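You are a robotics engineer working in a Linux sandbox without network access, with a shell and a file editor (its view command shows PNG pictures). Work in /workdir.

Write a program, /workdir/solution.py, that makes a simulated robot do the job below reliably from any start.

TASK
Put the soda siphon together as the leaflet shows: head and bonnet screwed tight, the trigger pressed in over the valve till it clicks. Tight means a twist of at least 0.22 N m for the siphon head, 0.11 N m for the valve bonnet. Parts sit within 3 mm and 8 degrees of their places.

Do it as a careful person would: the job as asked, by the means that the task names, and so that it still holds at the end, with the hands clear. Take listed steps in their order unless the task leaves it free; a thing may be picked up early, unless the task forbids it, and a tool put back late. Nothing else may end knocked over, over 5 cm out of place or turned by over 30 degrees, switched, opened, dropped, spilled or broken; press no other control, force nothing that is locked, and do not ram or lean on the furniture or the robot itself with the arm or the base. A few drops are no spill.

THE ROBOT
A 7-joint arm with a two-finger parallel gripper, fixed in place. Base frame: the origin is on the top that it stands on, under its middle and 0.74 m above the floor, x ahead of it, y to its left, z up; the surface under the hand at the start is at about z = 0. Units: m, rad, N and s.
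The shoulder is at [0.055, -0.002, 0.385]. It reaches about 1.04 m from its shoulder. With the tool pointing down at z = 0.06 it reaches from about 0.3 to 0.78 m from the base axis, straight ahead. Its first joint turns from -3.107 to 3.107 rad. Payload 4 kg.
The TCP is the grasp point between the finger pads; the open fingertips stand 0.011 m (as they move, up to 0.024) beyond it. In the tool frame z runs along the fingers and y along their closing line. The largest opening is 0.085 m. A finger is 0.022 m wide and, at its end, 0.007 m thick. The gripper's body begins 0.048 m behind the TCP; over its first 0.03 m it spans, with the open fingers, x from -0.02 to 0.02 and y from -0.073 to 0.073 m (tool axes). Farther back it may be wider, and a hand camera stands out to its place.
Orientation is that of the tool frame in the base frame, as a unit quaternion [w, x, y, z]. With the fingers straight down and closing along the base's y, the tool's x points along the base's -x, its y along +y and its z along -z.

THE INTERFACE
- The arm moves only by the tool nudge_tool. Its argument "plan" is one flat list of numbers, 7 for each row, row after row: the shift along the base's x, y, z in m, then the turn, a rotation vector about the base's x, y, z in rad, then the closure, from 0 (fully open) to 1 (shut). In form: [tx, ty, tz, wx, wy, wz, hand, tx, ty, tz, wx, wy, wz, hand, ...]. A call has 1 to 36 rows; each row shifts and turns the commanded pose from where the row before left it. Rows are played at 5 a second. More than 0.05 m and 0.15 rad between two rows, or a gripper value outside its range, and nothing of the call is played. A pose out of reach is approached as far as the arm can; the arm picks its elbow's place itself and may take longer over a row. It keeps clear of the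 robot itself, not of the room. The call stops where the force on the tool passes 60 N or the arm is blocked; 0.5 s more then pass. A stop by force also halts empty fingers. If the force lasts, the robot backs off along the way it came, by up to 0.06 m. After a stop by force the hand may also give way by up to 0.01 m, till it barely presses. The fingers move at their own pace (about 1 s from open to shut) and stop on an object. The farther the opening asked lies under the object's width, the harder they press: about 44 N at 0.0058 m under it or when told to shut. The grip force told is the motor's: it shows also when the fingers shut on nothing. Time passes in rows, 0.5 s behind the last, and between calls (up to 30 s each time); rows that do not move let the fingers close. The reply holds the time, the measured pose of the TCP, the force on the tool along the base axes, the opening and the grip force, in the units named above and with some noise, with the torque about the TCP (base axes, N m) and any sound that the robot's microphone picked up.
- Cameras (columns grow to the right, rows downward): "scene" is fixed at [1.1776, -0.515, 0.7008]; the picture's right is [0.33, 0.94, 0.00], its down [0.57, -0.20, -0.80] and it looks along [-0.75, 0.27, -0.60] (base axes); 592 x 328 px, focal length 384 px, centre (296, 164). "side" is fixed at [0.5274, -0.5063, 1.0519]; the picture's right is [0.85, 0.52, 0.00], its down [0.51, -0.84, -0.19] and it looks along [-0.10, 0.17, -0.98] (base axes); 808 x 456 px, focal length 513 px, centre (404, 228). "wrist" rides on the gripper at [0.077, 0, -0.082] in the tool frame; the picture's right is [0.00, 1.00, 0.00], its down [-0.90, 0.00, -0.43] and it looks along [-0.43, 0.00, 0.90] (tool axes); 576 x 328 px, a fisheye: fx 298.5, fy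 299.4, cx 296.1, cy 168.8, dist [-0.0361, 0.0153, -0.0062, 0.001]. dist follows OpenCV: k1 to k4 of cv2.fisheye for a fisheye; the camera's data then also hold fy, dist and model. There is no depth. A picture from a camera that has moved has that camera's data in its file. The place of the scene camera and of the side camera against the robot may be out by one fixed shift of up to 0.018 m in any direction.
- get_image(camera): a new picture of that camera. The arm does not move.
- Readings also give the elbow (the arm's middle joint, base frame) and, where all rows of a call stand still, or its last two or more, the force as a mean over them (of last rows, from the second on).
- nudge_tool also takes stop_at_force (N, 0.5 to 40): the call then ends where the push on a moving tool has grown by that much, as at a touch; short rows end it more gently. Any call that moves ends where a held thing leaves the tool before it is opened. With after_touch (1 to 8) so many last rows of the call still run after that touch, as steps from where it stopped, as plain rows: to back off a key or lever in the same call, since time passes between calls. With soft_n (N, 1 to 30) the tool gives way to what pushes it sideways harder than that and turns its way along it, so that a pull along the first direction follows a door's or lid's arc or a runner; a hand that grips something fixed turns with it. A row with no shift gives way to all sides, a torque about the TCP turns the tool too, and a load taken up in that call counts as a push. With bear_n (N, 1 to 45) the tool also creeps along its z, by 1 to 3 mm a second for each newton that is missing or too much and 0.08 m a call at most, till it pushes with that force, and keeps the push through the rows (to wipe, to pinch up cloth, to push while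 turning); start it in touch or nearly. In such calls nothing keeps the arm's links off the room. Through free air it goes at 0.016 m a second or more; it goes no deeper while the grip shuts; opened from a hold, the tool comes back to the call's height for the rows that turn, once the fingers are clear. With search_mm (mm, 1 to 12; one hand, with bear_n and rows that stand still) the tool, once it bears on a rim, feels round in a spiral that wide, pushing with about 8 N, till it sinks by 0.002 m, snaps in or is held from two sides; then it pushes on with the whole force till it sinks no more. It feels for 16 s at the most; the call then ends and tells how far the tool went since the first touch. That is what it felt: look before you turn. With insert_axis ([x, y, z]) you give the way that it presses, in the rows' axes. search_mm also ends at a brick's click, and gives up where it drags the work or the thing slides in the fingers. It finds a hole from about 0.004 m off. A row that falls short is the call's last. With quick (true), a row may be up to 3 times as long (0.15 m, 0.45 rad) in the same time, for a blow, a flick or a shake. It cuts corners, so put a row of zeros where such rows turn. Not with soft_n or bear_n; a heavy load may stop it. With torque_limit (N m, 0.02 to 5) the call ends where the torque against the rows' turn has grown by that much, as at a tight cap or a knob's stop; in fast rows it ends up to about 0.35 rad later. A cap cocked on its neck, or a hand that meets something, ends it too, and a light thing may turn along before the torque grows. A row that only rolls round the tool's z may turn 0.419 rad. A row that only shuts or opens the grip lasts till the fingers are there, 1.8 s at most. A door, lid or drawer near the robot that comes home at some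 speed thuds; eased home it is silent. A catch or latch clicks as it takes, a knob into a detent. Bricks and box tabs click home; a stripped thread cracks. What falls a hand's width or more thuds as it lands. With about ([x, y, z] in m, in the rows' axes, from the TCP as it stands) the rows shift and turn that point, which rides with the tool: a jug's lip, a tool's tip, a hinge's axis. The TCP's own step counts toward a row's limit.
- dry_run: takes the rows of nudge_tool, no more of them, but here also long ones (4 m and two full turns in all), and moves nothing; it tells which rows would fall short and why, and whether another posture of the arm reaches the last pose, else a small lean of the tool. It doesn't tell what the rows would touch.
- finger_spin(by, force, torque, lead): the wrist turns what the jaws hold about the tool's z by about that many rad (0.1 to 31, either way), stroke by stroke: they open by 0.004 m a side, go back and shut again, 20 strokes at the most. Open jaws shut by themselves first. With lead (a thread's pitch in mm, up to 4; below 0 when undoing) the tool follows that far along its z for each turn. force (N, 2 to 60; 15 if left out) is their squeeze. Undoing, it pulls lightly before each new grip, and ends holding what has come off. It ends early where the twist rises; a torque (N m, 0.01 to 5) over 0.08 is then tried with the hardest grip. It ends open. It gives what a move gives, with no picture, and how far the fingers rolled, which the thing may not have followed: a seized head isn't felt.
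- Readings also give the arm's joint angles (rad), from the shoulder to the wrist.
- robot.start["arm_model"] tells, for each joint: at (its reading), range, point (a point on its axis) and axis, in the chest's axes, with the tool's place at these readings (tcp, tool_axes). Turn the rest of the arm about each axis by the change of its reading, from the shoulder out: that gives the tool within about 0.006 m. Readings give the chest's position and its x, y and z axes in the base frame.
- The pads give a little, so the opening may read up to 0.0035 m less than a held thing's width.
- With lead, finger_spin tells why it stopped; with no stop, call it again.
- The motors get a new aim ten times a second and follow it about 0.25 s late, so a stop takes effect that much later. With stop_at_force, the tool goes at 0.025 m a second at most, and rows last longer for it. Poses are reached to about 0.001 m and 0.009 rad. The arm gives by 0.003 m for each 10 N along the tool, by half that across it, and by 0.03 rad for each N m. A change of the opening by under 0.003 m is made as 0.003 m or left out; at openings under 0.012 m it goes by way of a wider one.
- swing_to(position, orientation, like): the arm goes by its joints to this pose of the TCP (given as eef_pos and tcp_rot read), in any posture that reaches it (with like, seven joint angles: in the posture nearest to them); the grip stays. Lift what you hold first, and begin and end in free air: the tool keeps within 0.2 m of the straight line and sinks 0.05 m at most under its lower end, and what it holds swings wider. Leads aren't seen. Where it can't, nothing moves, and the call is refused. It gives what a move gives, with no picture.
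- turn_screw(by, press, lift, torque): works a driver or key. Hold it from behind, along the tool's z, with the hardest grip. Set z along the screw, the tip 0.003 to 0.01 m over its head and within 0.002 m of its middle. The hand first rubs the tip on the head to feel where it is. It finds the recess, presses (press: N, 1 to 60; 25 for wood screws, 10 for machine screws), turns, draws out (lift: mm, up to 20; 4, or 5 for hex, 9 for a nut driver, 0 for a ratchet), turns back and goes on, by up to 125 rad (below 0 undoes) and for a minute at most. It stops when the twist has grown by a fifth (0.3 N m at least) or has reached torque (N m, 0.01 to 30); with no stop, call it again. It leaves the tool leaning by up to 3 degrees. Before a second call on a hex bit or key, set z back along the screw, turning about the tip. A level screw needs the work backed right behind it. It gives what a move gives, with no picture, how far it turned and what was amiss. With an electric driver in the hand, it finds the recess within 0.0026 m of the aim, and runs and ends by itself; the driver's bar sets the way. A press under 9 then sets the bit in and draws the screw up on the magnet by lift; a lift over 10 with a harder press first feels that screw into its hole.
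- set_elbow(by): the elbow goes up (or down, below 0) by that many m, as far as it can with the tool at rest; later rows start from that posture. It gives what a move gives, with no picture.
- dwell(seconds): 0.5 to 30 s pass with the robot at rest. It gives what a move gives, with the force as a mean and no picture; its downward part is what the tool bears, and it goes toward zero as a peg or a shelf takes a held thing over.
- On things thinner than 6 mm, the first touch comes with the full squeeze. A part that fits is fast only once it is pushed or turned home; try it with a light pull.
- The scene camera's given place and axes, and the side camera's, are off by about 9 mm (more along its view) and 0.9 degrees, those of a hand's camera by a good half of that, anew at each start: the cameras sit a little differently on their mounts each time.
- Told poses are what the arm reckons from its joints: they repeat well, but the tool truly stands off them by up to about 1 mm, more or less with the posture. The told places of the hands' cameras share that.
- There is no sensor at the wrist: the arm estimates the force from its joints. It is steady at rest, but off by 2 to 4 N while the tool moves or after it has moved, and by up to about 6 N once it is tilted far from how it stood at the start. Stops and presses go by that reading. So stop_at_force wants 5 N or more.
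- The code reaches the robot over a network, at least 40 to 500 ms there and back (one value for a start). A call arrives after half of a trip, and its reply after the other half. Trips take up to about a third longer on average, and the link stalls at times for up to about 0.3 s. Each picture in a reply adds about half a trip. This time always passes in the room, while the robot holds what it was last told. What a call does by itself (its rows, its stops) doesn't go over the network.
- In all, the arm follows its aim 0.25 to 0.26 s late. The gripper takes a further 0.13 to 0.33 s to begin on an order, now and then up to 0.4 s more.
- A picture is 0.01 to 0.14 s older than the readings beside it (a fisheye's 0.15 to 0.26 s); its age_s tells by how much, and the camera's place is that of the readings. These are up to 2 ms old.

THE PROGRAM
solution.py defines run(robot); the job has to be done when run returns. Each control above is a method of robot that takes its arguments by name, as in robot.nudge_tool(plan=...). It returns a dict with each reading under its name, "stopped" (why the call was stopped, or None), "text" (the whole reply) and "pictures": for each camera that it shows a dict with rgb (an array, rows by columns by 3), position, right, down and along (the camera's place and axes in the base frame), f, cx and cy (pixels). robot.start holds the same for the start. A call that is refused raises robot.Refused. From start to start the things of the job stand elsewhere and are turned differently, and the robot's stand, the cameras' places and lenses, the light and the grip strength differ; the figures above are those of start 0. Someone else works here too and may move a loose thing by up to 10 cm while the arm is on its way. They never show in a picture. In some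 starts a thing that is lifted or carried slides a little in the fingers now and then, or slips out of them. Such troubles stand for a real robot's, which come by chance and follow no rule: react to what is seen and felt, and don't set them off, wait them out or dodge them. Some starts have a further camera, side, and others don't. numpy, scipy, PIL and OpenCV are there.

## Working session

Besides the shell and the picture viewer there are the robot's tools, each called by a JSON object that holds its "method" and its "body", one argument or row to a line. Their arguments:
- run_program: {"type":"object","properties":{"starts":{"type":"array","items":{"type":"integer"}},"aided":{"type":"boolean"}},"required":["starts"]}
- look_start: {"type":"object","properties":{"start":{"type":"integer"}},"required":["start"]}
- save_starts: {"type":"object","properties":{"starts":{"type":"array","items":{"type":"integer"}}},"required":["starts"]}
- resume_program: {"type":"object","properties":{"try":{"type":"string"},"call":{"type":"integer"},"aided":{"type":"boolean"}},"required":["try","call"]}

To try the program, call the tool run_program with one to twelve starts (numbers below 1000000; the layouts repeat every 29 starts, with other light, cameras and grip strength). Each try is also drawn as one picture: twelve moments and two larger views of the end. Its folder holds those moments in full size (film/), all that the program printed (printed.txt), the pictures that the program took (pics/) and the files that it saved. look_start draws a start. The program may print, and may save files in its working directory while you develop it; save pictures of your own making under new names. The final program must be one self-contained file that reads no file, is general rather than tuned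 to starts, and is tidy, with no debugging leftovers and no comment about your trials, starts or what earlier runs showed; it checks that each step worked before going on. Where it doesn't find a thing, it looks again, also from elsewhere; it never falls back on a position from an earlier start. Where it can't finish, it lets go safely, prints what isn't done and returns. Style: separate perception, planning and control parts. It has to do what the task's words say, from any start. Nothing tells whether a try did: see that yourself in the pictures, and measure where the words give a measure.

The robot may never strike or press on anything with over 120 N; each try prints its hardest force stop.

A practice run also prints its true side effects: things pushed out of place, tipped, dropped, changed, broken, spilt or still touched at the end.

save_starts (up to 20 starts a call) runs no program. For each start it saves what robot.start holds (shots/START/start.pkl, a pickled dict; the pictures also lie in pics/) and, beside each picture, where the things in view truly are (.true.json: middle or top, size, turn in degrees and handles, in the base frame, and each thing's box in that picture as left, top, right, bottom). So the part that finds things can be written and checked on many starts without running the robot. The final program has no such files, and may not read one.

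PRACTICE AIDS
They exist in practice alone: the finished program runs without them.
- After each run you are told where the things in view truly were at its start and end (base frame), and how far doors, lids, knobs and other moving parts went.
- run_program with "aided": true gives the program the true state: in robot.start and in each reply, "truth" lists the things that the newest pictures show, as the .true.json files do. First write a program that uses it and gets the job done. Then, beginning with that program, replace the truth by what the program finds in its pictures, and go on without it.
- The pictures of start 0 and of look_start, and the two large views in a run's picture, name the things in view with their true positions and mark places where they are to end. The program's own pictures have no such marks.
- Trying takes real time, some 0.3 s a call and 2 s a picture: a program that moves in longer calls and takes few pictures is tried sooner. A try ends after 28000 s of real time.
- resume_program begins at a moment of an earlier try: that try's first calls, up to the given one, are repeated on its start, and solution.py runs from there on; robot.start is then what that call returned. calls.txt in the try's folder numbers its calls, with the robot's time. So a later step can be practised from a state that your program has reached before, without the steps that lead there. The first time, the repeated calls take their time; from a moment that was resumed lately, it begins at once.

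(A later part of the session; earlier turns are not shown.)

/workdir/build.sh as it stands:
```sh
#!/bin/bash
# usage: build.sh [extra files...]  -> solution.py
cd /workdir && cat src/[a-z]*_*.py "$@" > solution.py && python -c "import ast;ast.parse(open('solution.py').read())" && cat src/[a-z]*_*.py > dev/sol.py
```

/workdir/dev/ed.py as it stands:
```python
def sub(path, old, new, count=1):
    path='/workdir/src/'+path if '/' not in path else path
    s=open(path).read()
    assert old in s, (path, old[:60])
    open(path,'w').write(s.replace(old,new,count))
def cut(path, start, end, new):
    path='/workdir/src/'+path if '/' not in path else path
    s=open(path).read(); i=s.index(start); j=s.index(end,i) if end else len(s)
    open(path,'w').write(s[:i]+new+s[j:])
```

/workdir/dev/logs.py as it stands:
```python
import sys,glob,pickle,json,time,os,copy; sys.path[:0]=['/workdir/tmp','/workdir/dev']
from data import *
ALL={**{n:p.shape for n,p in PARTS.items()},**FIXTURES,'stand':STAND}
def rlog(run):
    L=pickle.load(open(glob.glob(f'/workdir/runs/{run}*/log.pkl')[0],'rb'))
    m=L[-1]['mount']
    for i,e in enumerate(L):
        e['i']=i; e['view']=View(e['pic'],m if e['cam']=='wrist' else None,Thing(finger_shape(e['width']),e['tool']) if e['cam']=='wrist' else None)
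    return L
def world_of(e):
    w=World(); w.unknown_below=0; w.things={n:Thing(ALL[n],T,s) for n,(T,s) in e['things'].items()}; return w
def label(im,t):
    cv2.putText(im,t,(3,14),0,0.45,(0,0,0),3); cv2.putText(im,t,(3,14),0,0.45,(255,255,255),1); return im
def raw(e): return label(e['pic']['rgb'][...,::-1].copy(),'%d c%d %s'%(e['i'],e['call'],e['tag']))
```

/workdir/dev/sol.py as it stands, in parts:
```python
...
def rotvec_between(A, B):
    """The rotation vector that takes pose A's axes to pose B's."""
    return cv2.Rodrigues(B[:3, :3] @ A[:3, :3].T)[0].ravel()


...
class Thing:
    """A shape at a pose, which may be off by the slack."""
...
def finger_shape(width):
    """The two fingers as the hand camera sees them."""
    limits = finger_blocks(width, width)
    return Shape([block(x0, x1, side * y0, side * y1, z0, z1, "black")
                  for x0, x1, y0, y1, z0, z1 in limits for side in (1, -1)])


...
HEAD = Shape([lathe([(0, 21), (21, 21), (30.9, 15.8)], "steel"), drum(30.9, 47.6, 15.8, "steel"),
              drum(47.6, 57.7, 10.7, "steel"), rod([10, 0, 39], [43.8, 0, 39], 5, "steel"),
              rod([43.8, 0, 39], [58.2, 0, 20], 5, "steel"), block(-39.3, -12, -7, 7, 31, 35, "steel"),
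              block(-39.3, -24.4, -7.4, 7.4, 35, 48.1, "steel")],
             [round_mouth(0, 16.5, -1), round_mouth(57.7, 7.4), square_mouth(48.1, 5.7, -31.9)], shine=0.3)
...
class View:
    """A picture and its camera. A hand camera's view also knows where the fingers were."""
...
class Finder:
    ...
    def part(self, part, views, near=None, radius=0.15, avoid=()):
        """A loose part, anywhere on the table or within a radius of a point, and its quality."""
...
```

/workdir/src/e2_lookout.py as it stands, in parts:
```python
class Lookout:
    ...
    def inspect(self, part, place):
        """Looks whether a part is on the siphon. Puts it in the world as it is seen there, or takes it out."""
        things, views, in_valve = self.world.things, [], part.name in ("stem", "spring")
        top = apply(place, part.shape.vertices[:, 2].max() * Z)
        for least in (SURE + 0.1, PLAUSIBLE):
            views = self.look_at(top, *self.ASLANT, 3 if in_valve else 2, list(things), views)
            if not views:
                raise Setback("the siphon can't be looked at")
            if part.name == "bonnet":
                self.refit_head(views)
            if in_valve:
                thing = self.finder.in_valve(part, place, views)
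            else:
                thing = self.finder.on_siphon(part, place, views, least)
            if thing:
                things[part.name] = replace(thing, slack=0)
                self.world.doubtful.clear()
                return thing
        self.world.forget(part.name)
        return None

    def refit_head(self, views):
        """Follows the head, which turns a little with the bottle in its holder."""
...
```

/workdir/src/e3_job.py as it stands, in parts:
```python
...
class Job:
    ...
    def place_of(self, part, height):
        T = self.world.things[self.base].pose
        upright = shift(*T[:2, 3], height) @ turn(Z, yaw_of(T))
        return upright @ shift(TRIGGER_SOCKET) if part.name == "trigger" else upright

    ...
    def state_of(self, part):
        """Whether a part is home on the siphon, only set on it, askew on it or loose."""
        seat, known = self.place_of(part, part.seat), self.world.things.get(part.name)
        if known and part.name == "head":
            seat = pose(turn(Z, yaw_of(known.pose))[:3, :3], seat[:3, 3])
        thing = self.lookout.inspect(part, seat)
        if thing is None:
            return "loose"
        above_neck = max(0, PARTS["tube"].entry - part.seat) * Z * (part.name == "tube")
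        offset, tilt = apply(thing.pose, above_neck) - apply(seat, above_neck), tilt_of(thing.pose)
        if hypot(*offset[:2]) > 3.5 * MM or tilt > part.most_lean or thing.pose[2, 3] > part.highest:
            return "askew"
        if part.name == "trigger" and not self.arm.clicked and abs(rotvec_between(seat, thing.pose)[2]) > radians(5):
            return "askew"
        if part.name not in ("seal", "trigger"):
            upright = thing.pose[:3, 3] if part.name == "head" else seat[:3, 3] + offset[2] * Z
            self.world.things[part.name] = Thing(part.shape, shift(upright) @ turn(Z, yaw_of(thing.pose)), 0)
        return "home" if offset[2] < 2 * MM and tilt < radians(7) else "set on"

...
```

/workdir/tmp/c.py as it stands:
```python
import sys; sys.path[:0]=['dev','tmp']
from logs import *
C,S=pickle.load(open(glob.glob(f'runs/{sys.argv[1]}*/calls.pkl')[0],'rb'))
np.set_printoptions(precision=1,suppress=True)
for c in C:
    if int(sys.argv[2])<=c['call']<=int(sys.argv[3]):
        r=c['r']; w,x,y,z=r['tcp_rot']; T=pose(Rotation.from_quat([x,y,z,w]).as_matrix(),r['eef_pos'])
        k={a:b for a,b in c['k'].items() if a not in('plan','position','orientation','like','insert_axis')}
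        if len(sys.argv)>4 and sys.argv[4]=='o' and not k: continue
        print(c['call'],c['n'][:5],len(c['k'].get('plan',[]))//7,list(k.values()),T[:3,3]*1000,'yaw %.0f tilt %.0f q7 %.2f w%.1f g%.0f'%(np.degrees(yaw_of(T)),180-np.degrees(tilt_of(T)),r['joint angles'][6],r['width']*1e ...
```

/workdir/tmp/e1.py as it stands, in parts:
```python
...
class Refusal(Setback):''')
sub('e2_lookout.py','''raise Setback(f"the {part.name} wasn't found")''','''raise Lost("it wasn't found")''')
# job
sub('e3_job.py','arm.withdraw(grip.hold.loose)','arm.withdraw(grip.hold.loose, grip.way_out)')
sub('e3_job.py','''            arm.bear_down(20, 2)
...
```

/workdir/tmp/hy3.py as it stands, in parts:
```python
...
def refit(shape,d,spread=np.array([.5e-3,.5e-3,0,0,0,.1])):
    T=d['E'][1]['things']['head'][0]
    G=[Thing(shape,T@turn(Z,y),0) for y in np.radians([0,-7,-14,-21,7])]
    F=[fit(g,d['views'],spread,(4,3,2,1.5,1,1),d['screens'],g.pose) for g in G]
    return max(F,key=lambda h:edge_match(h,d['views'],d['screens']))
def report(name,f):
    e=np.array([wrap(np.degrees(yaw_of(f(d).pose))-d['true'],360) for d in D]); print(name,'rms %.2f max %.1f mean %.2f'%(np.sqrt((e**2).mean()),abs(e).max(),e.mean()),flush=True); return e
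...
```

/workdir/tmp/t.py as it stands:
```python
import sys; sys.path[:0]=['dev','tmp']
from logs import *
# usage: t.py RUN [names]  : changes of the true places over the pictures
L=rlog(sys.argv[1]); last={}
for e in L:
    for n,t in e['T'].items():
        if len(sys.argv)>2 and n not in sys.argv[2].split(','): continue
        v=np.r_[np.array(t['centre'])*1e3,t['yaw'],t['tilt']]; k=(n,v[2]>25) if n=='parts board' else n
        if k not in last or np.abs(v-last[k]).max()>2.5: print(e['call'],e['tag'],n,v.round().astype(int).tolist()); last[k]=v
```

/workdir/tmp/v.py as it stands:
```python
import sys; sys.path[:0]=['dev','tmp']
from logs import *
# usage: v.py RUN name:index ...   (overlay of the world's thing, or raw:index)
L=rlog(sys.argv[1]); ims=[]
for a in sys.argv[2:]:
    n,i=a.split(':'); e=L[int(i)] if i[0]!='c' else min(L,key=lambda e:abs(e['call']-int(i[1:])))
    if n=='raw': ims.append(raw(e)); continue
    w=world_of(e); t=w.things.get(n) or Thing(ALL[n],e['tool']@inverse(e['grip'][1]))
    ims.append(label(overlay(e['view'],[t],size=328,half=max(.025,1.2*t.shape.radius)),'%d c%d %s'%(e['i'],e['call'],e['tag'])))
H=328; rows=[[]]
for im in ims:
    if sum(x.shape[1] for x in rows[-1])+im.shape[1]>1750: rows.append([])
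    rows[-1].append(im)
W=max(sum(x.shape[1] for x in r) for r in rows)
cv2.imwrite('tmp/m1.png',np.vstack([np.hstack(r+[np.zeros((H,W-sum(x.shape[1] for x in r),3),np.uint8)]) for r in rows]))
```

```bash
cd /workdir && cut -c1-200 runs/048_start107/trace.txt; python tmp/t.py 048_start107 head,trigger,bottle; python tmp/c.py 048_start107 30 56 | cut -c1-200
```

```text
[8 769s] note trigger q1.57 n2 err[-0.  -0.4 -0.1] tilt 90/90 yaw 124/124
[8 769s] locate trigger at [ 378.  -141.4    6.9]
[8 769s] transfer trigger a108 back4 up0 tilt18 g0.2 c3.1
[13 780s] confirm q1.59 err[-0.5 -0.9 -0.1] tilt 90/90 yaw 124/124
[17 786s] pick w7.6 f40
[24 802s] held trigger moved [ 0.5 -0.4  0.4] rot [-0.6  0.1 -0.3] e0.66 err[0.8 0.7 0.4] tilt 1/0 yaw 166/166
[24 802s] drift bonnet [-0.3 -0.1 -0. ]
[26 803s] held trigger moved [0.1 0.2 0.1] rot [-0.3 -0.3  0.1] e0.66 err[0.8 0.5 0.1] tilt 0/1 yaw 166/166
[26 803s] drift bonnet [-0.2 -0.1  0.3]
[28 807s]     insert nudge stop_a=6 [ 501.4 -279.9  228.6] F [0.9, 0.1, 3.9] tz 0.16 w7.6 ['stopped in row 9: force']
[29 808s]     insert nudge stop_a=7 [ 501.8 -278.8  227.2] F [1.1, 0.6, 4.3] tz 0.2 w7.6 ['stopped in row 4: force']
[30 819s]     insert nudge bear_n=8,search=3 [ 502.5 -277.3  219.3] F [1.2, -1.2, 5.3] tz 0.14 w7.6 ['the tool went since the first touch: [0.0008, 0.0014, -0.0076]', 'stopped in row 10: it sank and b
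[32 822s] insert z180.4
[42 840s] on_siphon trigger q1.21 off [0.9 2.6 0.7] err[-0.4  0.3 -1. ] tilt 0/0 yaw 165/165
[42 840s] state_of trigger askew
[42 840s] transfer trigger a90 back-4 up0 tilt0 g0.3 c0.6
[45 847s] confirm q0.75 err[-0.2 -0.3 -1. ] tilt 0/0 yaw 165/165
[49 854s] pick w14.0 f39
[52 857s] held trigger moved [ 0.5 -0.3 -1.8] rot [ 0.2  0.6 -0.2] e0.70 err[ 0.9 -0.7  0.7] tilt 1/0 yaw 158/158
[52 857s] drift bonnet [0.  0.4 0. ]
[54 858s] held trigger moved [ 0.  0. -0.] rot [ 0.1 -0.   0.2] e0.69 err[ 0.7 -0.2  0.7] tilt 0/1 yaw 157/157
[54 858s] drift bonnet [-0.3 -0.2  0. ]
[56 862s]     insert nudge stop_a=6 [ 473.8 -250.8  254.6] F [-0.3, 0.0, 0.2] tz 0.36 w14.0 ['stopped in row 8: force']
[57 863s]     insert nudge stop_a=7 [ 473.8 -250.4  254.5] F [0.0, -0.5, -0.4] tz 0.33 w14.0 ['stopped in row 4: force']
[58 867s]     insert nudge bear_n=8,search=3 [ 474.6 -248.7  243.7] F [0.5, -0.8, 1.6] tz 0.21 w14.0 ['the tool went since the first touch: [-0.0003, 0.0015, -0.0098]', 'stopped in row 10: it sank and
[60 870s] insert z181.0
[64 876s] on_siphon trigger q1.37 off [0.  1.4 2.1] err[-0.3 -0.3  0.4] tilt 0/0 yaw 158/158
[64 876s] state_of trigger set on
[68 884s]     press_trigger nudge stop_a=6 [ 479.8 -251.1  259.1] F [-1.0, -0.4, 1.2] tz 0.27 w0.0 ['stopped in row 9: force']
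[69 888s]     press_trigger nudge bear_n=12 [ 480.1 -251.3  258.8] F [-1.4, 0.7, 12.2] tz 0.29 w0.0 []
[70 891s]     press_trigger nudge bear_n=25 [ 481.2 -250.9  257.7] F [-2.1, 3.0, 25.0] tz 0.18 w0.0 ['heard: snap']
[75 901s] on_siphon trigger q1.32 off [0.5 1.8 0. ] err[ 0.3 -0.1  0.3] tilt 1/0 yaw 158/158
[75 901s] state_of trigger home
3 locate:trigger head [440, -236, 172, 158, 0]
3 locate:trigger trigger [378, -141, 7, 124, 90]
3 locate:trigger bottle [450, -240, 78, -1, 0]
24 insert trigger [482, -253, 227, 166, 0]
34 inspect:trigger trigger [484, -251, 208, 165, 0]
52 insert trigger [482, -253, 229, 158, 0]
62 inspect:trigger trigger [483, -252, 208, 158, 0]
30 nudge 10 [8, 3] [ 502.5 -277.3  219.3] yaw 146 tilt 81 q7 0.41 w7.6 g40 [1.2, -1.2, 5.3] 0.14 stopped in row 10: it sank and
31 nudge 1 [] [ 502.5 -277.3  219. ] yaw 146 tilt 81 q7 0.41 w11.6 g0 [0.9, -1.8, 3.2] 0.22 
32 nudge 6 [] [ 478.4 -321.   226.7] yaw 146 tilt 81 q7 0.33 w11.6 g0 [0.6, 0.1, 3.9] 0.0 
33 swing 0 [] [ 503.7 -310.   278.6] yaw 161 tilt 43 q7 0.47 w11.6 g0 [0.9, 0.5, 1.0] 0.23 
35 swing 0 [] [ 699.5 -351.3  319.6] yaw 136 tilt 50 q7 0.39 w11.6 g0 [-0.2, -0.2, 0.8] 0.07 
36 swing 0 [] [ 816.1 -449.2  420.5] yaw 100 tilt 68 q7 0.33 w11.6 g0 [-0.2, -1.1, 3.5] 0.2 
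37 swing 0 [] [ 826.  -534.1  473.4] yaw 74 tilt 77 q7 0.27 w11.6 g0 [-0.4, -1.7, 1.3] 0.45 
38 swing 0 [] [ 689.9 -628.1  417. ] yaw 19 tilt 61 q7 0.18 w11.6 g0 [-0.1, -1.4, -0.2] 0.35 
39 swing 0 [] [ 569.1 -496.5  309.2] yaw -17 tilt 28 q7 0.10 w11.6 g0 [-0.5, -1.7, 0.0] 0.31 
40 swing 0 [] [ 520.4 -378.7  289.1] yaw -27 tilt 14 q7 0.05 w11.6 g0 [0.8, 0.9, -0.6] 0.09 
41 swing 0 [] [ 479.9 -251.5  311.2] yaw -30 tilt 22 q7 0.02 w11.6 g0 [0.4, -0.3, 0.0] 0.11 
43 nudge 1 [] [ 479.8 -252.   310.9] yaw -30 tilt 22 q7 0.02 w26.5 g0 [0.3, -0.3, -0.3] 0.1 
44 swing 0 [] [ 474.8 -248.4  294.8] yaw -15 tilt 0 q7 0.29 w26.5 g0 [0.5, -0.5, -0.2] 0.13 
46 nudge 2 [] [ 474.7 -249.8  284.3] yaw -15 tilt 0 q7 0.29 w26.5 g0 [-0.9, -0.8, 0.6] 0.13 
47 nudge 10 [6] [ 475.2 -249.7  244.4] yaw -15 tilt 0 q7 0.29 w26.5 g0 [0.1, -0.6, -1.0] 0.28 
48 nudge 1 [] [ 474.9 -249.4  244.2] yaw -15 tilt 0 q7 0.29 w14.0 g40 [-0.1, -0.9, -0.1] 0.28 
49 nudge 10 [] [ 474.7 -249.5  324.7] yaw -15 tilt 0 q7 0.29 w14.0 g39 [0.4, 0.0, 0.0] 0.0 
50 swing 0 [] [ 474.  -250.1  319.5] yaw -23 tilt 0 q7 0.15 w14.0 g40 [-0.1, 0.3, -0.4] 0.13 
51 swing 0 [] [ 474.2 -250.4  265.2] yaw -23 tilt 0 q7 0.15 w14.0 g40 [-0.1, 0.2, -0.3] 0.15 
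53 nudge 2 [] [ 474.2 -249.6  264.2] yaw -23 tilt 1 q7 0.13 w14.0 g39 [-0.5, -0.1, 0.1] 0.14 
55 nudge 2 [] [ 474.2 -249.7  264.3] yaw -23 tilt 1 q7 0.13 w14.0 g40 [-0.6, -0.1, 0.1] 0.14 
56 nudge 11 [6] [ 473.8 -250.8  254.6] yaw -23 tilt 1 q7 0.13 w14.0 g40 [-0.3, 0.0, 0.2] 0.36 stopped in row 8: the force on
```

```bash
cd /workdir && cat > tmp/hy6.py <<'E'
from hy3 import *
for d in D:
    d['views']=[View(e['pic'],d['mount'],Thing(finger_shape(e['width']),e['tool'])) for e in d['G']]
    d['E']=d['G']; d['true']=d['E'][1]['T']['head']['yaw']; d['screens']=[Thing(ALL[n],T,s) for n,(T,s) in d['G'][1]['things'].items() if n in('bonnet','trigger')]
print(report('trigger views',lambda d:refit(HEAD,d)).round(1))
E
OMP_NUM_THREADS=1 python tmp/hy6.py
```

```text
trigger views rms 4.62 max 30.5 mean -0.76
[ -0.4  -0.   -0.4  -0.6   0.6  -0.1  -0.4  -0.6  -0.2  -0.7  -0.5  -0.2  -0.1   0.3   0.4   0.    0.5  -0.    0.2  -0.7   0.2  -0.5  -0.4 -30.5   0.5  -0.2  -0.4   0.6  -0.3   0.2  -0.2   0.1   0.
   0.9   0.2  -0.3  -0.2   0.5   0.4  -1.1   0.   -0.5   0.    0.3]
```

```bash
cd /workdir && PYTHONPATH=dev python - <<'E'
from ed import *
sub('e3_job.py','''        if part.name == "trigger" and not self.arm.clicked and abs(rotvec_between(seat, thing.pose)[2]) > radians(5):
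            return "askew"
''','')
sub('e3_job.py','''            return "loose"
        above_neck''','''            return "loose"
        if part.name == "trigger":
            seat = self.place_of(part, part.seat)
            if not self.arm.clicked and abs(rotvec_between(seat, thing.pose)[2]) > radians(5):
                return "askew"
        above_neck''')
sub('e2_lookout.py','''            if part.name == "bonnet":
                self.refit_head(views)''','''            if part.name in ("bonnet", "trigger"):
                self.refit_head(views)''')
E
./build.sh dev/trace.py; awk 'length>120' src/*.py; cat src/d1_planning.py | sed -n 150,318p
```

```text
    def arm_clearance(self, joints):
        """The least gap round the forearm, from the points on the joints' axes."""
        elbow, wrist = joints[3], joints[5]
        forearm = pose(axes_along(wrist - elbow), (elbow + wrist) / 2)
        half = np.array([[0.05, 0.05, np.linalg.norm(wrist - elbow) / 2 + 0.05]])
        return min(wrist[2] - 0.07, self.box_clearance(forearm, np.zeros((1, 3)), half, skip=("stand",)))

    def room_at(self, spot, part):
        """How far, up to 0.1 m, anything but a part stands from a spot on the table."""
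        return self.box_clearance(shift(*spot[:2], 0), np.zeros((1, 3)), np.array([[0, 0, 0.2]]), (part.name,), 0.1)

    def openness(self, spot, part):
        """How good a spot is for a part: with room round it, away from the table's edge and well within reach."""
        stretch = abs(hypot(*spot[:2]) - 0.53)
        return (self.room_at(spot, part) + 0.5 * min(distance(spot[:2], self.things["bottle"].middle[:2]), 0.2)
                + 0.7 * min(self.table.depth(spot), 0.13) - 0.5 * stretch - 2 * max(0, stretch - 0.17))

    def blocks_view(self, eye, target, skip=()):
        return any(thing.hides(target[None], eye)[0] for name, thing in self.things.items() if name not in skip)


class Planner:
    """Finds postures, ways through free air and places to look from."""

    MARGIN, CRUISE = 15 * MM, 0.12
    JOINT_WEIGHTS = np.array([1, 1, 0.7, 0.7, 0.5, 0.5, 0.25])

    def __init__(self, kinematics, world):
        self.kinematics, self.world = kinematics, world
        self.random = np.random.default_rng(0)

    def effort(self, q, other):
        return float(np.abs(q - other) @ self.JOINT_WEIGHTS)

    def posture(self, poses, near):
        """Cost and joints of the best posture for the first pose from which the others are reached."""
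        choices = [self.kinematics.postures(T) for T in poses]
        ranked = []
        for key, q in choices[0].items():
            if all(key in other and np.abs(other[key] - q).max() < 1.0 for other in choices[1:]):
                strain = max(self.kinematics.strain(choice[key]) for choice in choices)
                ranked.append((strain + 0.2 * self.effort(q, near), key))
        for cost, key in sorted(ranked):
            if all(self.world.arm_clearance(self.kinematics.forward(choice[key])[1]) > self.MARGIN
                   for choice in (choices[0], choices[-1])):
                return cost, choices[0][key]
        return None

    def tool_clearance(self, T, width, grip):
        """The least gap round the hand and what it holds."""
        gap = self.world.hand_clearance(T, width)
        return min(gap, self.world.part_clearance(grip.part, T @ inverse(grip.tool))) if grip else gap

    def clearance(self, q, width, grip):
        T, joints, _ = self.kinematics.forward(q)
        return min(self.tool_clearance(T, width, grip), self.world.arm_clearance(joints))

    def is_free(self, a, b, width, grip, ends):
        """Whether the straight way between two postures keeps its margin; less will do near the ends."""
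        reach = np.abs(b - a) @ [0.8, 0.8, 0.5, 0.6, 0.35, 0.35, 0.12] + 1e-9
        t = 0.0
        while t <= 1:
            q = a + t * (b - a)
            gap = self.clearance(q, width, grip)
            if gap < min([self.MARGIN] + [room - 2 * MM + 0.03 * self.effort(q, end) for end, room in ends]):
                return False
            t += max(gap, 10 * MM) / reach
        return True

    def raised(self, q, height, aside=(0, 0)):
        """The posture that has the tool at a height, if it is lower."""
        T = self.kinematics.forward(q)[0]
        return self.kinematics.solve(shift(*aside, height - T[2, 3]) @ T, q) if height > T[2, 3] + 0.01 else q

    def halfway(self, a, b):
        """A posture between two others that has the tool on the straight line."""
        A, B, T = (self.kinematics.forward(q)[0] for q in (a, b, (a + b) / 2))
        return self.kinematics.solve(pose(T[:3, :3], (A + B)[:3, 3] / 2), (a + b) / 2)

    def exposure(self, way):
        """How far a way carries a part high up or near the table's edge, whence it could fall to the floor."""
        total = 0
        for a, b in zip(way, way[1:]):
            places = [self.kinematics.forward(a + t * (b - a))[0][:3, 3] for t in (0.15, 0.5, 0.85)]
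            odds = [np.exp(-max(0, self.world.table.depth(place)) / (0.4 * abs(place[2]) + 0.02)) for place in places]
            total += (np.mean(odds) + 0.05) * (self.effort(a, b) + 0.1)
        return total

    def ways(self, start, goal, carrying, detour):
        """Lists of postures from start to goal, the better ones first."""
        heights = [] if detour else np.arange(self.CRUISE, 0.6, 0.05)
        ups, downs = ([self.raised(q, height) for height in heights] for q in (start, goal))
        if carrying:
            ups, downs = ({id(q): q for q in postures}.values() for postures in (ups, downs))
            yield from sorted(([start, up, *via, down, goal] for up, down in itertools.product(ups, downs)
                               for via in ([], [self.halfway(up, down)])), key=self.exposure)
        else:
            yield from ([start, up, down, goal] for up, down in zip(ups, downs))
        for spread in (0.04, 0.07, 0.1, 0.13):
            yield from sorted((self.roundabout(start, goal, spread) for _ in range(50)), key=self.exposure)

    def roundabout(self, start, goal, spread):
        """A way that leaves the direct one at random, by about this much."""
        up, down = (self.raised(q, self.random.uniform(self.CRUISE, 0.45), self.random.normal(0, spread, 2))
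                    for q in (start, goal))
        via = (up + down) / 2 + self.random.normal(0, 3 * spread, 7) - [0, 2 * spread, 0, 0, 0, 0, 0]
        return [start, up, np.clip(via, *(self.kinematics.limits + [0.2, -0.2]).T), down, goal]

    def path(self, start, goal, width, grip, detour):
        """Free steps from start to goal, or None. Each is a tool pose and a posture, or no posture to go straight."""
        ends = [(q, self.clearance(q, width, grip)) for q in (start, goal)]

        @cache
        def steps(a, b, upright):
            a, b, forward = np.array(a), np.array(b), self.kinematics.forward
            if self.is_free(a, b, width, grip, ends):
                return [(forward(q)[0], q) for q in self.swings(a, b)]
            if upright and self.is_line_free(forward(a)[0], forward(b)[0], width, grip):
                return [(forward(b)[0], None)]
            return None

        for way in self.ways(start, goal, grip is not None, detour):
            legs = [(tuple(way[i]), tuple(way[i + 1]), i in (0, len(way) - 2)) for i in range(len(way) - 1)]
            if all(steps(*leg) is not None for leg in legs):
                return [step for leg in legs for step in steps(*leg)]
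        return None

    def is_line_free(self, A, B, width, grip):
        """Whether the hand may go straight from one pose to another."""
        poses = [shift(t * (B - A)[:3, 3]) @ turned(A, t * rotvec_between(A, B)) for t in np.linspace(0, 1, 30)]
        gaps = [self.tool_clearance(T, width, grip) for T in poses]
        least = min(self.MARGIN, gaps[0], gaps[-1]) - 2 * MM
        return self.kinematics.in_reach(np.array(poses)).all() and min(gaps) > least

    def swings(self, a, b):
        """The way from one posture to another, in nearly straight steps that end with the wrist bent."""
        if np.abs(b - a).max() < 0.005:
            return []
        line = np.array([self.kinematics.forward(a + t * (b - a))[0][:3, 3] for t in np.linspace(0, 1, 7)])
        straight = (segment_distance(line, line[0], line[-1]).max() < 0.05
                    and line[:, 2].min() > min(line[0, 2], line[-1, 2]) - 0.02)
        if straight and np.abs(b - a)[:6].max() < 1.2 and abs(b[6] - a[6]) < 2.6:
            return [b]
        halt = max((a + t * (b - a) for t in (0.5, 0.3, 0.7)), key=lambda q: min(abs(q[5]), 0.35))
        return self.swings(a, halt) + self.swings(halt, b)

    def viewpoints(self, target, gap, slants, near, width, others=(), skip=()):
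        """Tool poses and postures, best first, from which the hand camera sees a point above the fingers.

        Directions unlike the others (unit vectors from the point to earlier viewpoints) are preferred.
        """
        ranked = []
        for slant, azimuth, roll in itertools.product(slants, circle(12), circle(8)):
            toward_eye = sin(slant) * heading(azimuth) + cos(slant) * Z
            eye = target + gap * toward_eye
            camera = pose(axes_along(-toward_eye, heading(azimuth + pi / 2)), eye) @ turn(Z, roll) @ turn(X, -0.14)
            T = camera @ inverse(HAND_CAMERA)
            if T[2, 2] < -0.55 and self.kinematics.in_reach(T):
                alike = max([toward_eye @ other for other in others], default=0)
                cost = 1 + T[2, 2] + 12 * max(0, alike - 0.72) + 0.5 * abs(slant - slants[0])
                postures = self.kinematics.postures(T).values()
                moves = [self.kinematics.strain(q) + 0.3 * self.effort(q, near) for q in postures]
                if moves:
                    ranked.append((cost + min(moves), len(ranked), T, eye))
        for _, _, T, eye in sorted(ranked):
            if self.world.hand_clearance(T, width) > 2 * self.MARGIN and not self.world.blocks_view(eye, target, skip):
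                found = self.posture([T], near)
                if found:
                    yield T, found[1]
```

{"method": "run_program", "body": {
  "starts": [114,115,116,117,118,119,120,121,122,123,124,125],
  "aided": true
}}

```text
start 114: the program ran to its end; ended at 1049 s after 380 calls; force stops 0; side effects: none; picture: runs/049_start114/film.png
truly, at the start (base frame, m): dip tube middle [0.142, -0.253, 0.078], turned 21.0 degrees; neck seal middle [0.198, -0.231, 0.027], turned 21.0 degrees; valve stem middle [0.372, -0.194, 0.023], turned 176.0 degrees; valve spring middle [0.353, -0.242, 0.012], turned -34.0 degrees; siphon head middle [0.353, -0.391, 0.016], turned 137.0 degrees; valve bonnet middle [0.816, -0.311, 0.011], turned 22.0 degrees; siphon trigger middle [0.431, -0.125, 0.007], turned 34.0 degrees; parts board middle [0.198, -0.231, 0.036], turned 21.0 degrees
truly, at the end (base frame, m): dip tube middle [0.45, -0.241, 0.106], turned 45.0 degrees; neck seal middle [0.451, -0.241, 0.16], turned 48.0 degrees; valve stem middle [0.45, -0.24, 0.2], turned -36.0 degrees; valve spring middle [0.45, -0.24, 0.196], turned 87.0 degrees; siphon head middle [0.442, -0.233, 0.172], turned 136.0 degrees; valve bonnet middle [0.45, -0.24, 0.203], turned -147.0 degrees; siphon trigger middle [0.475, -0.264, 0.206], turned 137.0 degrees; siphon bottle middle [0.45, -0.24, 0.078], turned -1.0 degrees; leaflet middle [0.491, 0.015, 0.133], turned -13.0 degrees; parts board middle [0.69, -0.2, 0.017], turned 0.0 degrees
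The trigger: no free way was found.
The siphon is put together.

start 115: the program ran to its end; ended at 939 s after 361 calls; force stops 0; side effects: none; picture: runs/049_start115/film.png
truly, at the start (base frame, m): dip tube middle [0.067, -0.275, 0.078], turned -74.0 degrees; neck seal middle [0.083, -0.333, 0.027], turned -74.0 degrees; valve stem middle [0.186, -0.528, 0.023], turned 121.0 degrees; valve spring middle [0.292, -0.639, 0.012], turned 176.0 degrees; siphon head middle [0.367, -0.718, 0.016], turned -63.0 degrees; valve bonnet middle [0.233, -0.611, 0.011], turned -160.0 degrees; siphon trigger middle [0.482, -0.548, 0.019], turned 64.0 degrees; leaflet middle [0.552, -0.266, 0.133], turned -57.0 degrees; siphon bottle middle [0.325, -0.453, 0.078], turned -45.0 degrees; parts board middle [0.083, -0.333, 0.036], turned -74.0 degrees; parts board middle [0.504, -0.613, 0.017], turned -53.0 degrees
truly, at the end (base frame, m): dip tube middle [0.325, -0.453, 0.106], turned -4.0 degrees; neck seal middle [0.325, -0.453, 0.16], turned -6.0 degrees; valve stem middle [0.325, -0.453, 0.2], turned -146.0 degrees; siphon head middle [0.322, -0.442, 0.172], turned 105.0 degrees; valve bonnet middle [0.325, -0.453, 0.203], turned -19.0 degrees; siphon trigger middle [0.334, -0.487, 0.206], turned 105.0 degrees; siphon bottle middle [0.325, -0.453, 0.078], turned -45.0 degrees; leaflet middle [0.552, -0.266, 0.133], turned -57.0 degrees; parts board middle [0.504, -0.613, 0.017], turned -53.0 degrees
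The siphon is put together.

start 116: the program ran to its end; ended at 958 s after 392 calls; force stops 0; side effects: none; picture: runs/049_start116/film.png
truly, at the start (base frame, m): dip tube middle [0.146, -0.303, 0.078], turned -19.0 degrees; neck seal middle [0.203, -0.323, 0.027], turned -19.0 degrees; valve stem middle [0.288, -0.156, 0.023], turned -100.0 degrees; valve spring middle [0.48, -0.378, 0.012], turned 133.0 degrees; siphon head middle [0.671, -0.305, 0.016], turned 146.0 degrees; valve bonnet middle [0.827, -0.108, 0.011], turned -52.0 degrees; siphon trigger middle [0.521, -0.129, 0.007], turned -85.0 degrees; parts board middle [0.203, -0.323, 0.036], turned -19.0 degrees
truly, at the end (base frame, m): dip tube middle [0.45, -0.24, 0.106], turned 25.0 degrees; neck seal middle [0.451, -0.24, 0.16], turned 16.0 degrees; valve stem middle [0.45, -0.24, 0.2], turned 46.0 degrees; valve spring middle [0.45, -0.24, 0.196], turned -104.0 degrees; siphon head middle [0.44, -0.235, 0.172], turned 155.0 degrees; valve bonnet middle [0.45, -0.24, 0.203], turned 144.0 degrees; siphon trigger middle [0.482, -0.255, 0.206], turned 156.0 degrees; siphon bottle middle [0.45, -0.24, 0.078], turned 0.0 degrees; leaflet middle [0.472, 0.047, 0.133], turned -2.0 degrees; parts board middle [0.69, -0.2, 0.017], turned 0.0 degrees
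The spring: it slipped out of the fingers.
The siphon is put together.

start 117: the program ran to its end; ended at 994 s after 388 calls; force stops 0; side effects: none; picture: runs/049_start117/film.png
truly, at the start (base frame, m): dip tube middle [0.258, -0.238, 0.078], turned 16.0 degrees; neck seal middle [0.316, -0.221, 0.027], turned 16.0 degrees; valve stem middle [0.27, -0.153, 0.005], turned -164.0 degrees; valve spring middle [0.375, -0.075, 0.012], turned 98.0 degrees; siphon head middle [0.601, -0.043, 0.016], turned 71.0 degrees; valve bonnet middle [0.737, -0.267, 0.011], turned 24.0 degrees; siphon trigger middle [0.792, -0.132, 0.013], turned 151.0 degrees; leaflet middle [0.602, 0.144, 0.133], turned 3.0 degrees; siphon bottle middle [0.5, -0.14, 0.078], turned 0.0 degrees; parts board middle [0.777, -0.073, 0.017], turned -10.0 degrees
truly, at the end (base frame, m): dip tube middle [0.501, -0.141, 0.106], turned 41.0 degrees; neck seal middle [0.501, -0.141, 0.16], turned 42.0 degrees; valve stem middle [0.5, -0.141, 0.2], turned 139.0 degrees; valve spring middle [0.5, -0.141, 0.196], turned -30.0 degrees; siphon head middle [0.489, -0.138, 0.172], turned 166.0 degrees; valve bonnet middle [0.5, -0.141, 0.203], turned -121.0 degrees; siphon trigger middle [0.534, -0.149, 0.206], turned 167.0 degrees; siphon bottle middle [0.5, -0.141, 0.078], turned 0.0 degrees; leaflet middle [0.602, 0.144, 0.133], turned 3.0 degrees; parts board middle [0.316, -0.221, 0.036], turned 16.0 degrees
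The siphon is put together.

start 118: the program ran to its end; ended at 851 s after 323 calls; force stops 0; side effects: none; picture: runs/049_start118/film.png
truly, at the start (base frame, m): dip tube middle [0.151, -0.211, 0.078], turned -68.0 degrees; neck seal middle [0.173, -0.267, 0.027], turned -68.0 degrees; valve stem middle [0.015, -0.388, 0.023], turned 2.0 degrees; valve spring middle [0.196, -0.646, 0.012], turned 109.0 degrees; siphon head middle [0.117, -0.51, 0.016], turned -132.0 degrees; valve bonnet middle [0.417, -0.77, 0.011], turned 99.0 degrees; siphon trigger middle [0.261, -0.611, 0.007], turned 79.0 degrees; parts board middle [0.173, -0.267, 0.036], turned -68.0 degrees; siphon bottle middle [0.29, -0.488, 0.078], turned -45.0 degrees
truly, at the end (base frame, m): dip tube middle [0.289, -0.488, 0.106], turned 63.0 degrees; neck seal middle [0.29, -0.488, 0.16], turned 18.0 degrees; valve stem middle [0.29, -0.488, 0.2], turned 61.0 degrees; siphon head middle [0.292, -0.477, 0.172], turned 77.0 degrees; valve bonnet middle [0.29, -0.488, 0.203], turned -148.0 degrees; siphon trigger middle [0.282, -0.522, 0.206], turned 77.0 degrees; siphon bottle middle [0.29, -0.488, 0.078], turned -46.0 degrees; leaflet middle [0.527, -0.341, 0.133], turned -45.0 degrees; parts board middle [0.488, -0.629, 0.017], turned -45.0 degrees
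The siphon is put together.

start 119: the program ran to its end; ended at 844 s after 339 calls; force stops 0; side effects: none; picture: runs/049_start119/film.png
truly, at the start (base frame, m): dip tube middle [0.83, -0.09, 0.078], turned 153.0 degrees; neck seal middle [0.776, -0.063, 0.027], turned 153.0 degrees; valve stem middle [0.527, -0.097, 0.023], turned -138.0 degrees; valve spring middle [0.386, -0.14, 0.012], turned 20.0 degrees; siphon head middle [0.515, 0.093, 0.016], turned -48.0 degrees; valve bonnet middle [0.373, 0.145, 0.011], turned 173.0 degrees; siphon trigger middle [0.287, -0.142, 0.007], turned -1.0 degrees; parts board middle [0.31, -0.05, 0.017], turned 180.0 degrees; leaflet middle [0.668, -0.294, 0.133], turned 177.0 degrees; siphon bottle middle [0.55, -0.01, 0.078], turned 180.0 degrees
truly, at the end (base frame, m): dip tube middle [0.55, -0.009, 0.106], turned 16.0 degrees; neck seal middle [0.551, -0.01, 0.16], turned 46.0 degrees; valve stem middle [0.55, -0.01, 0.2], turned -101.0 degrees; valve spring middle [0.55, -0.01, 0.196], turned 55.0 degrees; siphon head middle [0.561, -0.007, 0.172], turned 17.0 degrees; valve bonnet middle [0.55, -0.01, 0.203], turned 156.0 degrees; siphon trigger middle [0.517, -0.02, 0.206], turned 17.0 degrees; siphon bottle middle [0.55, -0.01, 0.078], turned 179.0 degrees; parts board middle [0.31, -0.05, 0.017], turned 180.0 degrees; leaflet middle [0.668, -0.294, 0.133], turned 177.0 degrees
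The siphon is put together.

start 120: the program ran to its end; ended at 1389 s after 573 calls; force stops 0; side effects: none; picture: runs/049_start120/film.png
truly, at the start (base frame, m): dip tube middle [0.174, -0.206, 0.078], turned 1.0 degrees; neck seal middle [0.234, -0.205, 0.027], turned 1.0 degrees; valve stem middle [0.543, -0.422, 0.023], turned 0.0 degrees; valve spring middle [0.463, -0.319, 0.012], turned -139.0 degrees; siphon head middle [0.626, -0.348, 0.016], turned 65.0 degrees; valve bonnet middle [0.379, -0.308, 0.011], turned -153.0 degrees; siphon trigger middle [0.769, -0.432, 0.007], turned 140.0 degrees; siphon bottle middle [0.5, -0.24, 0.078], turned 0.0 degrees; parts board middle [0.234, -0.205, 0.036], turned 1.0 degrees; leaflet middle [0.557, 0.043, 0.133], turned 7.0 degrees; parts board middle [0.74, -0.2, 0.017], turned 0.0 degrees
truly, at the end (base frame, m): dip tube middle [0.499, -0.24, 0.106], turned 29.0 degrees; neck seal middle [0.5, -0.24, 0.16], turned 43.0 degrees; siphon head middle [0.49, -0.235, 0.172], turned 154.0 degrees; valve bonnet middle [0.5, -0.24, 0.203], turned 64.0 degrees; siphon trigger middle [0.531, -0.256, 0.206], turned 154.0 degrees; siphon bottle middle [0.5, -0.24, 0.078], turned 1.0 degrees; leaflet middle [0.557, 0.043, 0.133], turned 7.0 degrees; parts board middle [0.74, -0.2, 0.017], turned 0.0 degrees
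The trigger: it slipped out of the fingers.
The trigger: it slipped out of the fingers.
The trigger: it no longer lies where it was seen.
The trigger: it no longer lies where it was seen.
The trigger: the fingers closed to 14.1 mm on it.
The trigger: the arm met something on its way.
The trigger: it slipped out of the fingers.
The trigger: the fingers closed to 0.0 mm on it.
The siphon is put together.

start 121: the program ran to its end; ended at 849 s after 350 calls; force stops 0; side effects: none; picture: runs/049_start121/film.png
truly, at the start (base frame, m): dip tube middle [0.209, -0.197, 0.078], turned 31.0 degrees; neck seal middle [0.261, -0.166, 0.027], turned 31.0 degrees; valve stem middle [0.517, -0.026, 0.023], turned 111.0 degrees; valve spring middle [0.751, -0.194, 0.012], turned 136.0 degrees; siphon head middle [0.845, -0.174, 0.016], turned -84.0 degrees; valve bonnet middle [0.44, -0.346, 0.011], turned -55.0 degrees; siphon trigger middle [0.682, -0.278, 0.019], turned -140.0 degrees; siphon bottle middle [0.45, -0.14, 0.078], turned 0.0 degrees; parts board middle [0.261, -0.166, 0.036], turned 31.0 degrees
truly, at the end (base frame, m): dip tube middle [0.45, -0.14, 0.106], turned 49.0 degrees; neck seal middle [0.451, -0.14, 0.16], turned 36.0 degrees; valve stem middle [0.45, -0.141, 0.2], turned 138.0 degrees; valve spring middle [0.45, -0.141, 0.196], turned 52.0 degrees; siphon head middle [0.439, -0.138, 0.172], turned 169.0 degrees; valve bonnet middle [0.45, -0.14, 0.203], turned 112.0 degrees; siphon trigger middle [0.484, -0.147, 0.206], turned 169.0 degrees; siphon bottle middle [0.45, -0.14, 0.078], turned -1.0 degrees; parts board middle [0.626, -0.229, 0.017], turned -19.0 degrees; leaflet middle [0.389, 0.131, 0.133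], turned 1.0 degrees; parts board middle [0.261, -0.166, 0.036], turned 31.0 degrees
The tube: it slipped out of the fingers.
The stem: it slipped out of the fingers.
The siphon is put together.

start 122: the program ran to its end; ended at 1118 s after 380 calls; force stops 0; side effects: none; picture: runs/049_start122/film.png
truly, at the start (base frame, m): dip tube middle [0.831, 0.051, 0.078], turned -179.0 degrees; neck seal middle [0.771, 0.05, 0.027], turned -179.0 degrees; valve stem middle [0.732, -0.039, 0.023], turned 76.0 degrees; valve spring middle [0.609, 0.021, 0.012], turned 81.0 degrees; siphon head middle [0.319, 0.188, 0.016], turned 157.0 degrees; valve bonnet middle [0.444, -0.094, 0.011], turned -138.0 degrees; siphon trigger middle [0.46, 0.131, 0.007], turned -165.0 degrees; siphon bottle middle [0.5, 0.04, 0.078], turned 180.0 degrees
truly, at the end (base frame, m): dip tube middle [0.5, 0.04, 0.106], turned 138.0 degrees; neck seal middle [0.5, 0.04, 0.16], turned 34.0 degrees; valve stem middle [0.5, 0.04, 0.2], turned -83.0 degrees; valve spring middle [0.5, 0.041, 0.196], turned 95.0 degrees; siphon head middle [0.51, 0.046, 0.172], turned 32.0 degrees; valve bonnet middle [0.5, 0.04, 0.203], turned -71.0 degrees; siphon trigger middle [0.47, 0.021, 0.206], turned 33.0 degrees; siphon bottle middle [0.5, 0.04, 0.078], turned 179.0 degrees; leaflet middle [0.55, -0.251, 0.133], turned -176.0 degrees; parts board middle [0.26, 0.0, 0.017], turned 180.0 degrees
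The tube: it slipped out of the fingers.
The siphon is put together.

start 123: the program ran to its end; ended at 952 s after 357 calls; force stops 0; side effects: none; picture: runs/049_start123/film.png
truly, at the start (base frame, m): dip tube middle [0.021, -0.238, 0.078], turned -32.0 degrees; neck seal middle [0.072, -0.27, 0.027], turned -32.0 degrees; valve stem middle [0.133, -0.262, 0.035], turned -113.0 degrees; valve spring middle [0.264, -0.597, 0.012], turned -109.0 degrees; siphon head middle [0.431, -0.73, 0.016], turned 114.0 degrees; valve bonnet middle [0.155, -0.555, 0.011], turned -83.0 degrees; siphon trigger middle [0.376, -0.47, 0.007], turned 26.0 degrees; leaflet middle [0.436, -0.214, 0.133], turned -53.0 degrees
truly, at the end (base frame, m): dip tube middle [0.254, -0.452, 0.106], turned -37.0 degrees; neck seal middle [0.254, -0.453, 0.16], turned 42.0 degrees; siphon head middle [0.251, -0.442, 0.172], turned 107.0 degrees; valve bonnet middle [0.255, -0.453, 0.203], turned 80.0 degrees; siphon trigger middle [0.265, -0.486, 0.206], turned 107.0 degrees; siphon bottle middle [0.255, -0.453, 0.078], turned -46.0 degrees; leaflet middle [0.436, -0.214, 0.133], turned -53.0 degrees; parts board middle [0.453, -0.594, 0.017], turned -45.0 degrees
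The tube: it slipped out of the fingers.
The siphon is put together.

start 124: the program ran to its end; ended at 815 s after 328 calls; force stops 0; side effects: none; picture: runs/049_start124/film.png
truly, at the start (base frame, m): dip tube middle [0.208, -0.304, 0.078], turned -18.0 degrees; neck seal middle [0.265, -0.323, 0.027], turned -18.0 degrees; valve stem middle [0.351, -0.321, 0.035], turned 16.0 degrees; valve spring middle [0.676, -0.377, 0.012], turned 101.0 degrees; siphon head middle [0.453, -0.408, 0.016], turned -25.0 degrees; valve bonnet middle [0.608, -0.192, 0.011], turned -32.0 degrees; siphon trigger middle [0.607, -0.341, 0.007], turned 50.0 degrees; siphon bottle middle [0.5, -0.24, 0.078], turned 0.0 degrees; leaflet middle [0.4, 0.05, 0.133], turned -1.0 degrees; parts board middle [0.74, -0.2, 0.017], turned 0.0 degrees
truly, at the end (base frame, m): dip tube middle [0.5, -0.24, 0.106], turned 20.0 degrees; neck seal middle [0.501, -0.24, 0.16], turned 7.0 degrees; valve stem middle [0.5, -0.241, 0.2], turned -138.0 degrees; valve spring middle [0.5, -0.24, 0.196], turned -60.0 degrees; siphon head middle [0.491, -0.233, 0.172], turned 144.0 degrees; valve bonnet middle [0.5, -0.24, 0.203], turned 93.0 degrees; siphon trigger middle [0.528, -0.261, 0.206], turned 144.0 degrees; siphon bottle middle [0.5, -0.24, 0.078], turned -1.0 degrees; leaflet middle [0.4, 0.05, 0.133], turned -1.0 degrees; parts board middle [0.74, -0.2, 0.017], turned 0.0 degrees
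The siphon is put together.

start 125: the program ran to its end; ended at 511 s after 207 calls; force stops 0; side effects: none; picture: runs/049_start125/film.png
truly, at the start (base frame, m): dip tube middle [0.163, -0.252, 0.078], turned -21.0 degrees; neck seal middle [0.219, -0.273, 0.027], turned -21.0 degrees; valve stem middle [0.069, -0.338, 0.023], turned 88.0 degrees; valve spring middle [0.27, -0.142, 0.012], turned -106.0 degrees; siphon head middle [0.485, -0.392, 0.016], turned -66.0 degrees; valve bonnet middle [0.499, -0.283, 0.011], turned -14.0 degrees; siphon trigger middle [0.694, -0.31, 0.007], turned 123.0 degrees; leaflet middle [0.487, 0.037, 0.133], turned 3.0 degrees; parts board middle [0.64, -0.2, 0.017], turned 0.0 degrees; siphon bottle middle [0.4, -0.24, 0.078], turned 0.0 degrees
truly, at the end (base frame, m): dip tube middle [0.4, -0.241, 0.106], turned 17.0 degrees; neck seal middle [0.242, -0.258, 0.015], turned -11.0 degrees; valve stem middle [0.069, -0.338, 0.023], turned 88.0 degrees; valve spring middle [0.27, -0.142, 0.012], turned -106.0 degrees; siphon head middle [0.485, -0.392, 0.016], turned -66.0 degrees; valve bonnet middle [0.499, -0.283, 0.011], turned -14.0 degrees; siphon trigger middle [0.694, -0.31, 0.007], turned 123.0 degrees; parts board middle [0.219, -0.273, 0.036], turned -21.0 degrees; siphon bottle middle [0.4, -0.24, 0.078], turned 0.0 degrees
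The seal: it slipped out of the fingers.
The seal: no way was found to take it.
The seal: no way was found to take it.
The seal: no way was found to take it.
The seal: no way was found to take it.
The seal: no way was found to take it.
The seal: no way was found to take it.
The seal: no way was found to take it.
The seal: no way was found to take it.
The seal: no way was found to take it.
The seal: no way was found to take it.
The seal: no way was found to take it.
Not finished: the seal couldn't be fitted. Still to be fitted: seal, head, stem, spring, bonnet, trigger.
```

```bash
cd /workdir && cp -r src bak/src_049; sed -n '/locate seal/,$p' runs/049_start125/trace.txt | cut -c1-180 | head -24; python tmp/t.py 049_start125 seal; python tmp/v.py 049_start125 raw:-1 raw:-2 seal:-1 seal:-2
```

```text
[59 155s] locate seal at [ 219.1 -272.8   26.3]
[59 155s] transfer seal a0 back0 up0 tilt0 g0.0 c1.4
[63 162s] confirm q1.57 err[ 1.  -0.4 -0.7] tilt 0/0
[67 168s] pick w26.4 f9
[69 172s]     insert swing  [ 288.3 -259.   161.3] F [0.5, 0.7, -1.1] tz 0.02 w23.1 ['heard: thud', 'stopped: the held thing left the tool']
[69 172s] SETBACK in insert it slipped out of the fingers
[74 185s] note seal q0.95 n2 err[ 764.5 -111.    -1.5] tilt 90/0
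[82 201s] note seal q-0.07 n2 -
[82 201s] note seal q-1.00 n1 -
[89 219s] note seal q1.48 n2 err[-0.1 -0.4 -0.7] tilt 0/0
[97 240s] note seal q1.28 n2 err[ 0.5 -0.7 -0.7] tilt 0/0
[97 240s] locate seal at [ 281.5 -257.7   14.3]
[97 240s] transfer seal NONE
[97 240s] stopover NONE
[97 240s] dragging lean10 w27 g0.9 c2.6 by [-40.   0.]
[105 264s] confirm q1.27 err[-0.  -0.7 -0.7] tilt 0/0
[108 270s]     pick nudge stop_a=6 [ 284.8 -249.8   35.2] F [0.6, -1.5, -0.1] tz -0.09 w36.1 ['stopped in row 9: force']
[111 273s] pick w24.0 f5
[113 277s]     drag nudge stop_a=6 [ 244.9 -249.6   37.5] F [2.1, 0.6, 0.7] tz -0.01 w24.0 ['stopped in row 5: force']
[126 304s] note seal q1.32 n2 err[-0.4  0.5 -0.7] tilt 0/0
[126 304s] locate seal at [ 241.6 -257.5   14.3]
[126 304s] transfer seal NONE
[126 304s] stopover NONE
[126 304s] dragging NONE
3 survey seal [219, -273, 27, -21, 0]
71 locate:seal seal [281, -257, 15, -13, 0]
122 locate:seal seal [242, -258, 15, -11, 0]
```

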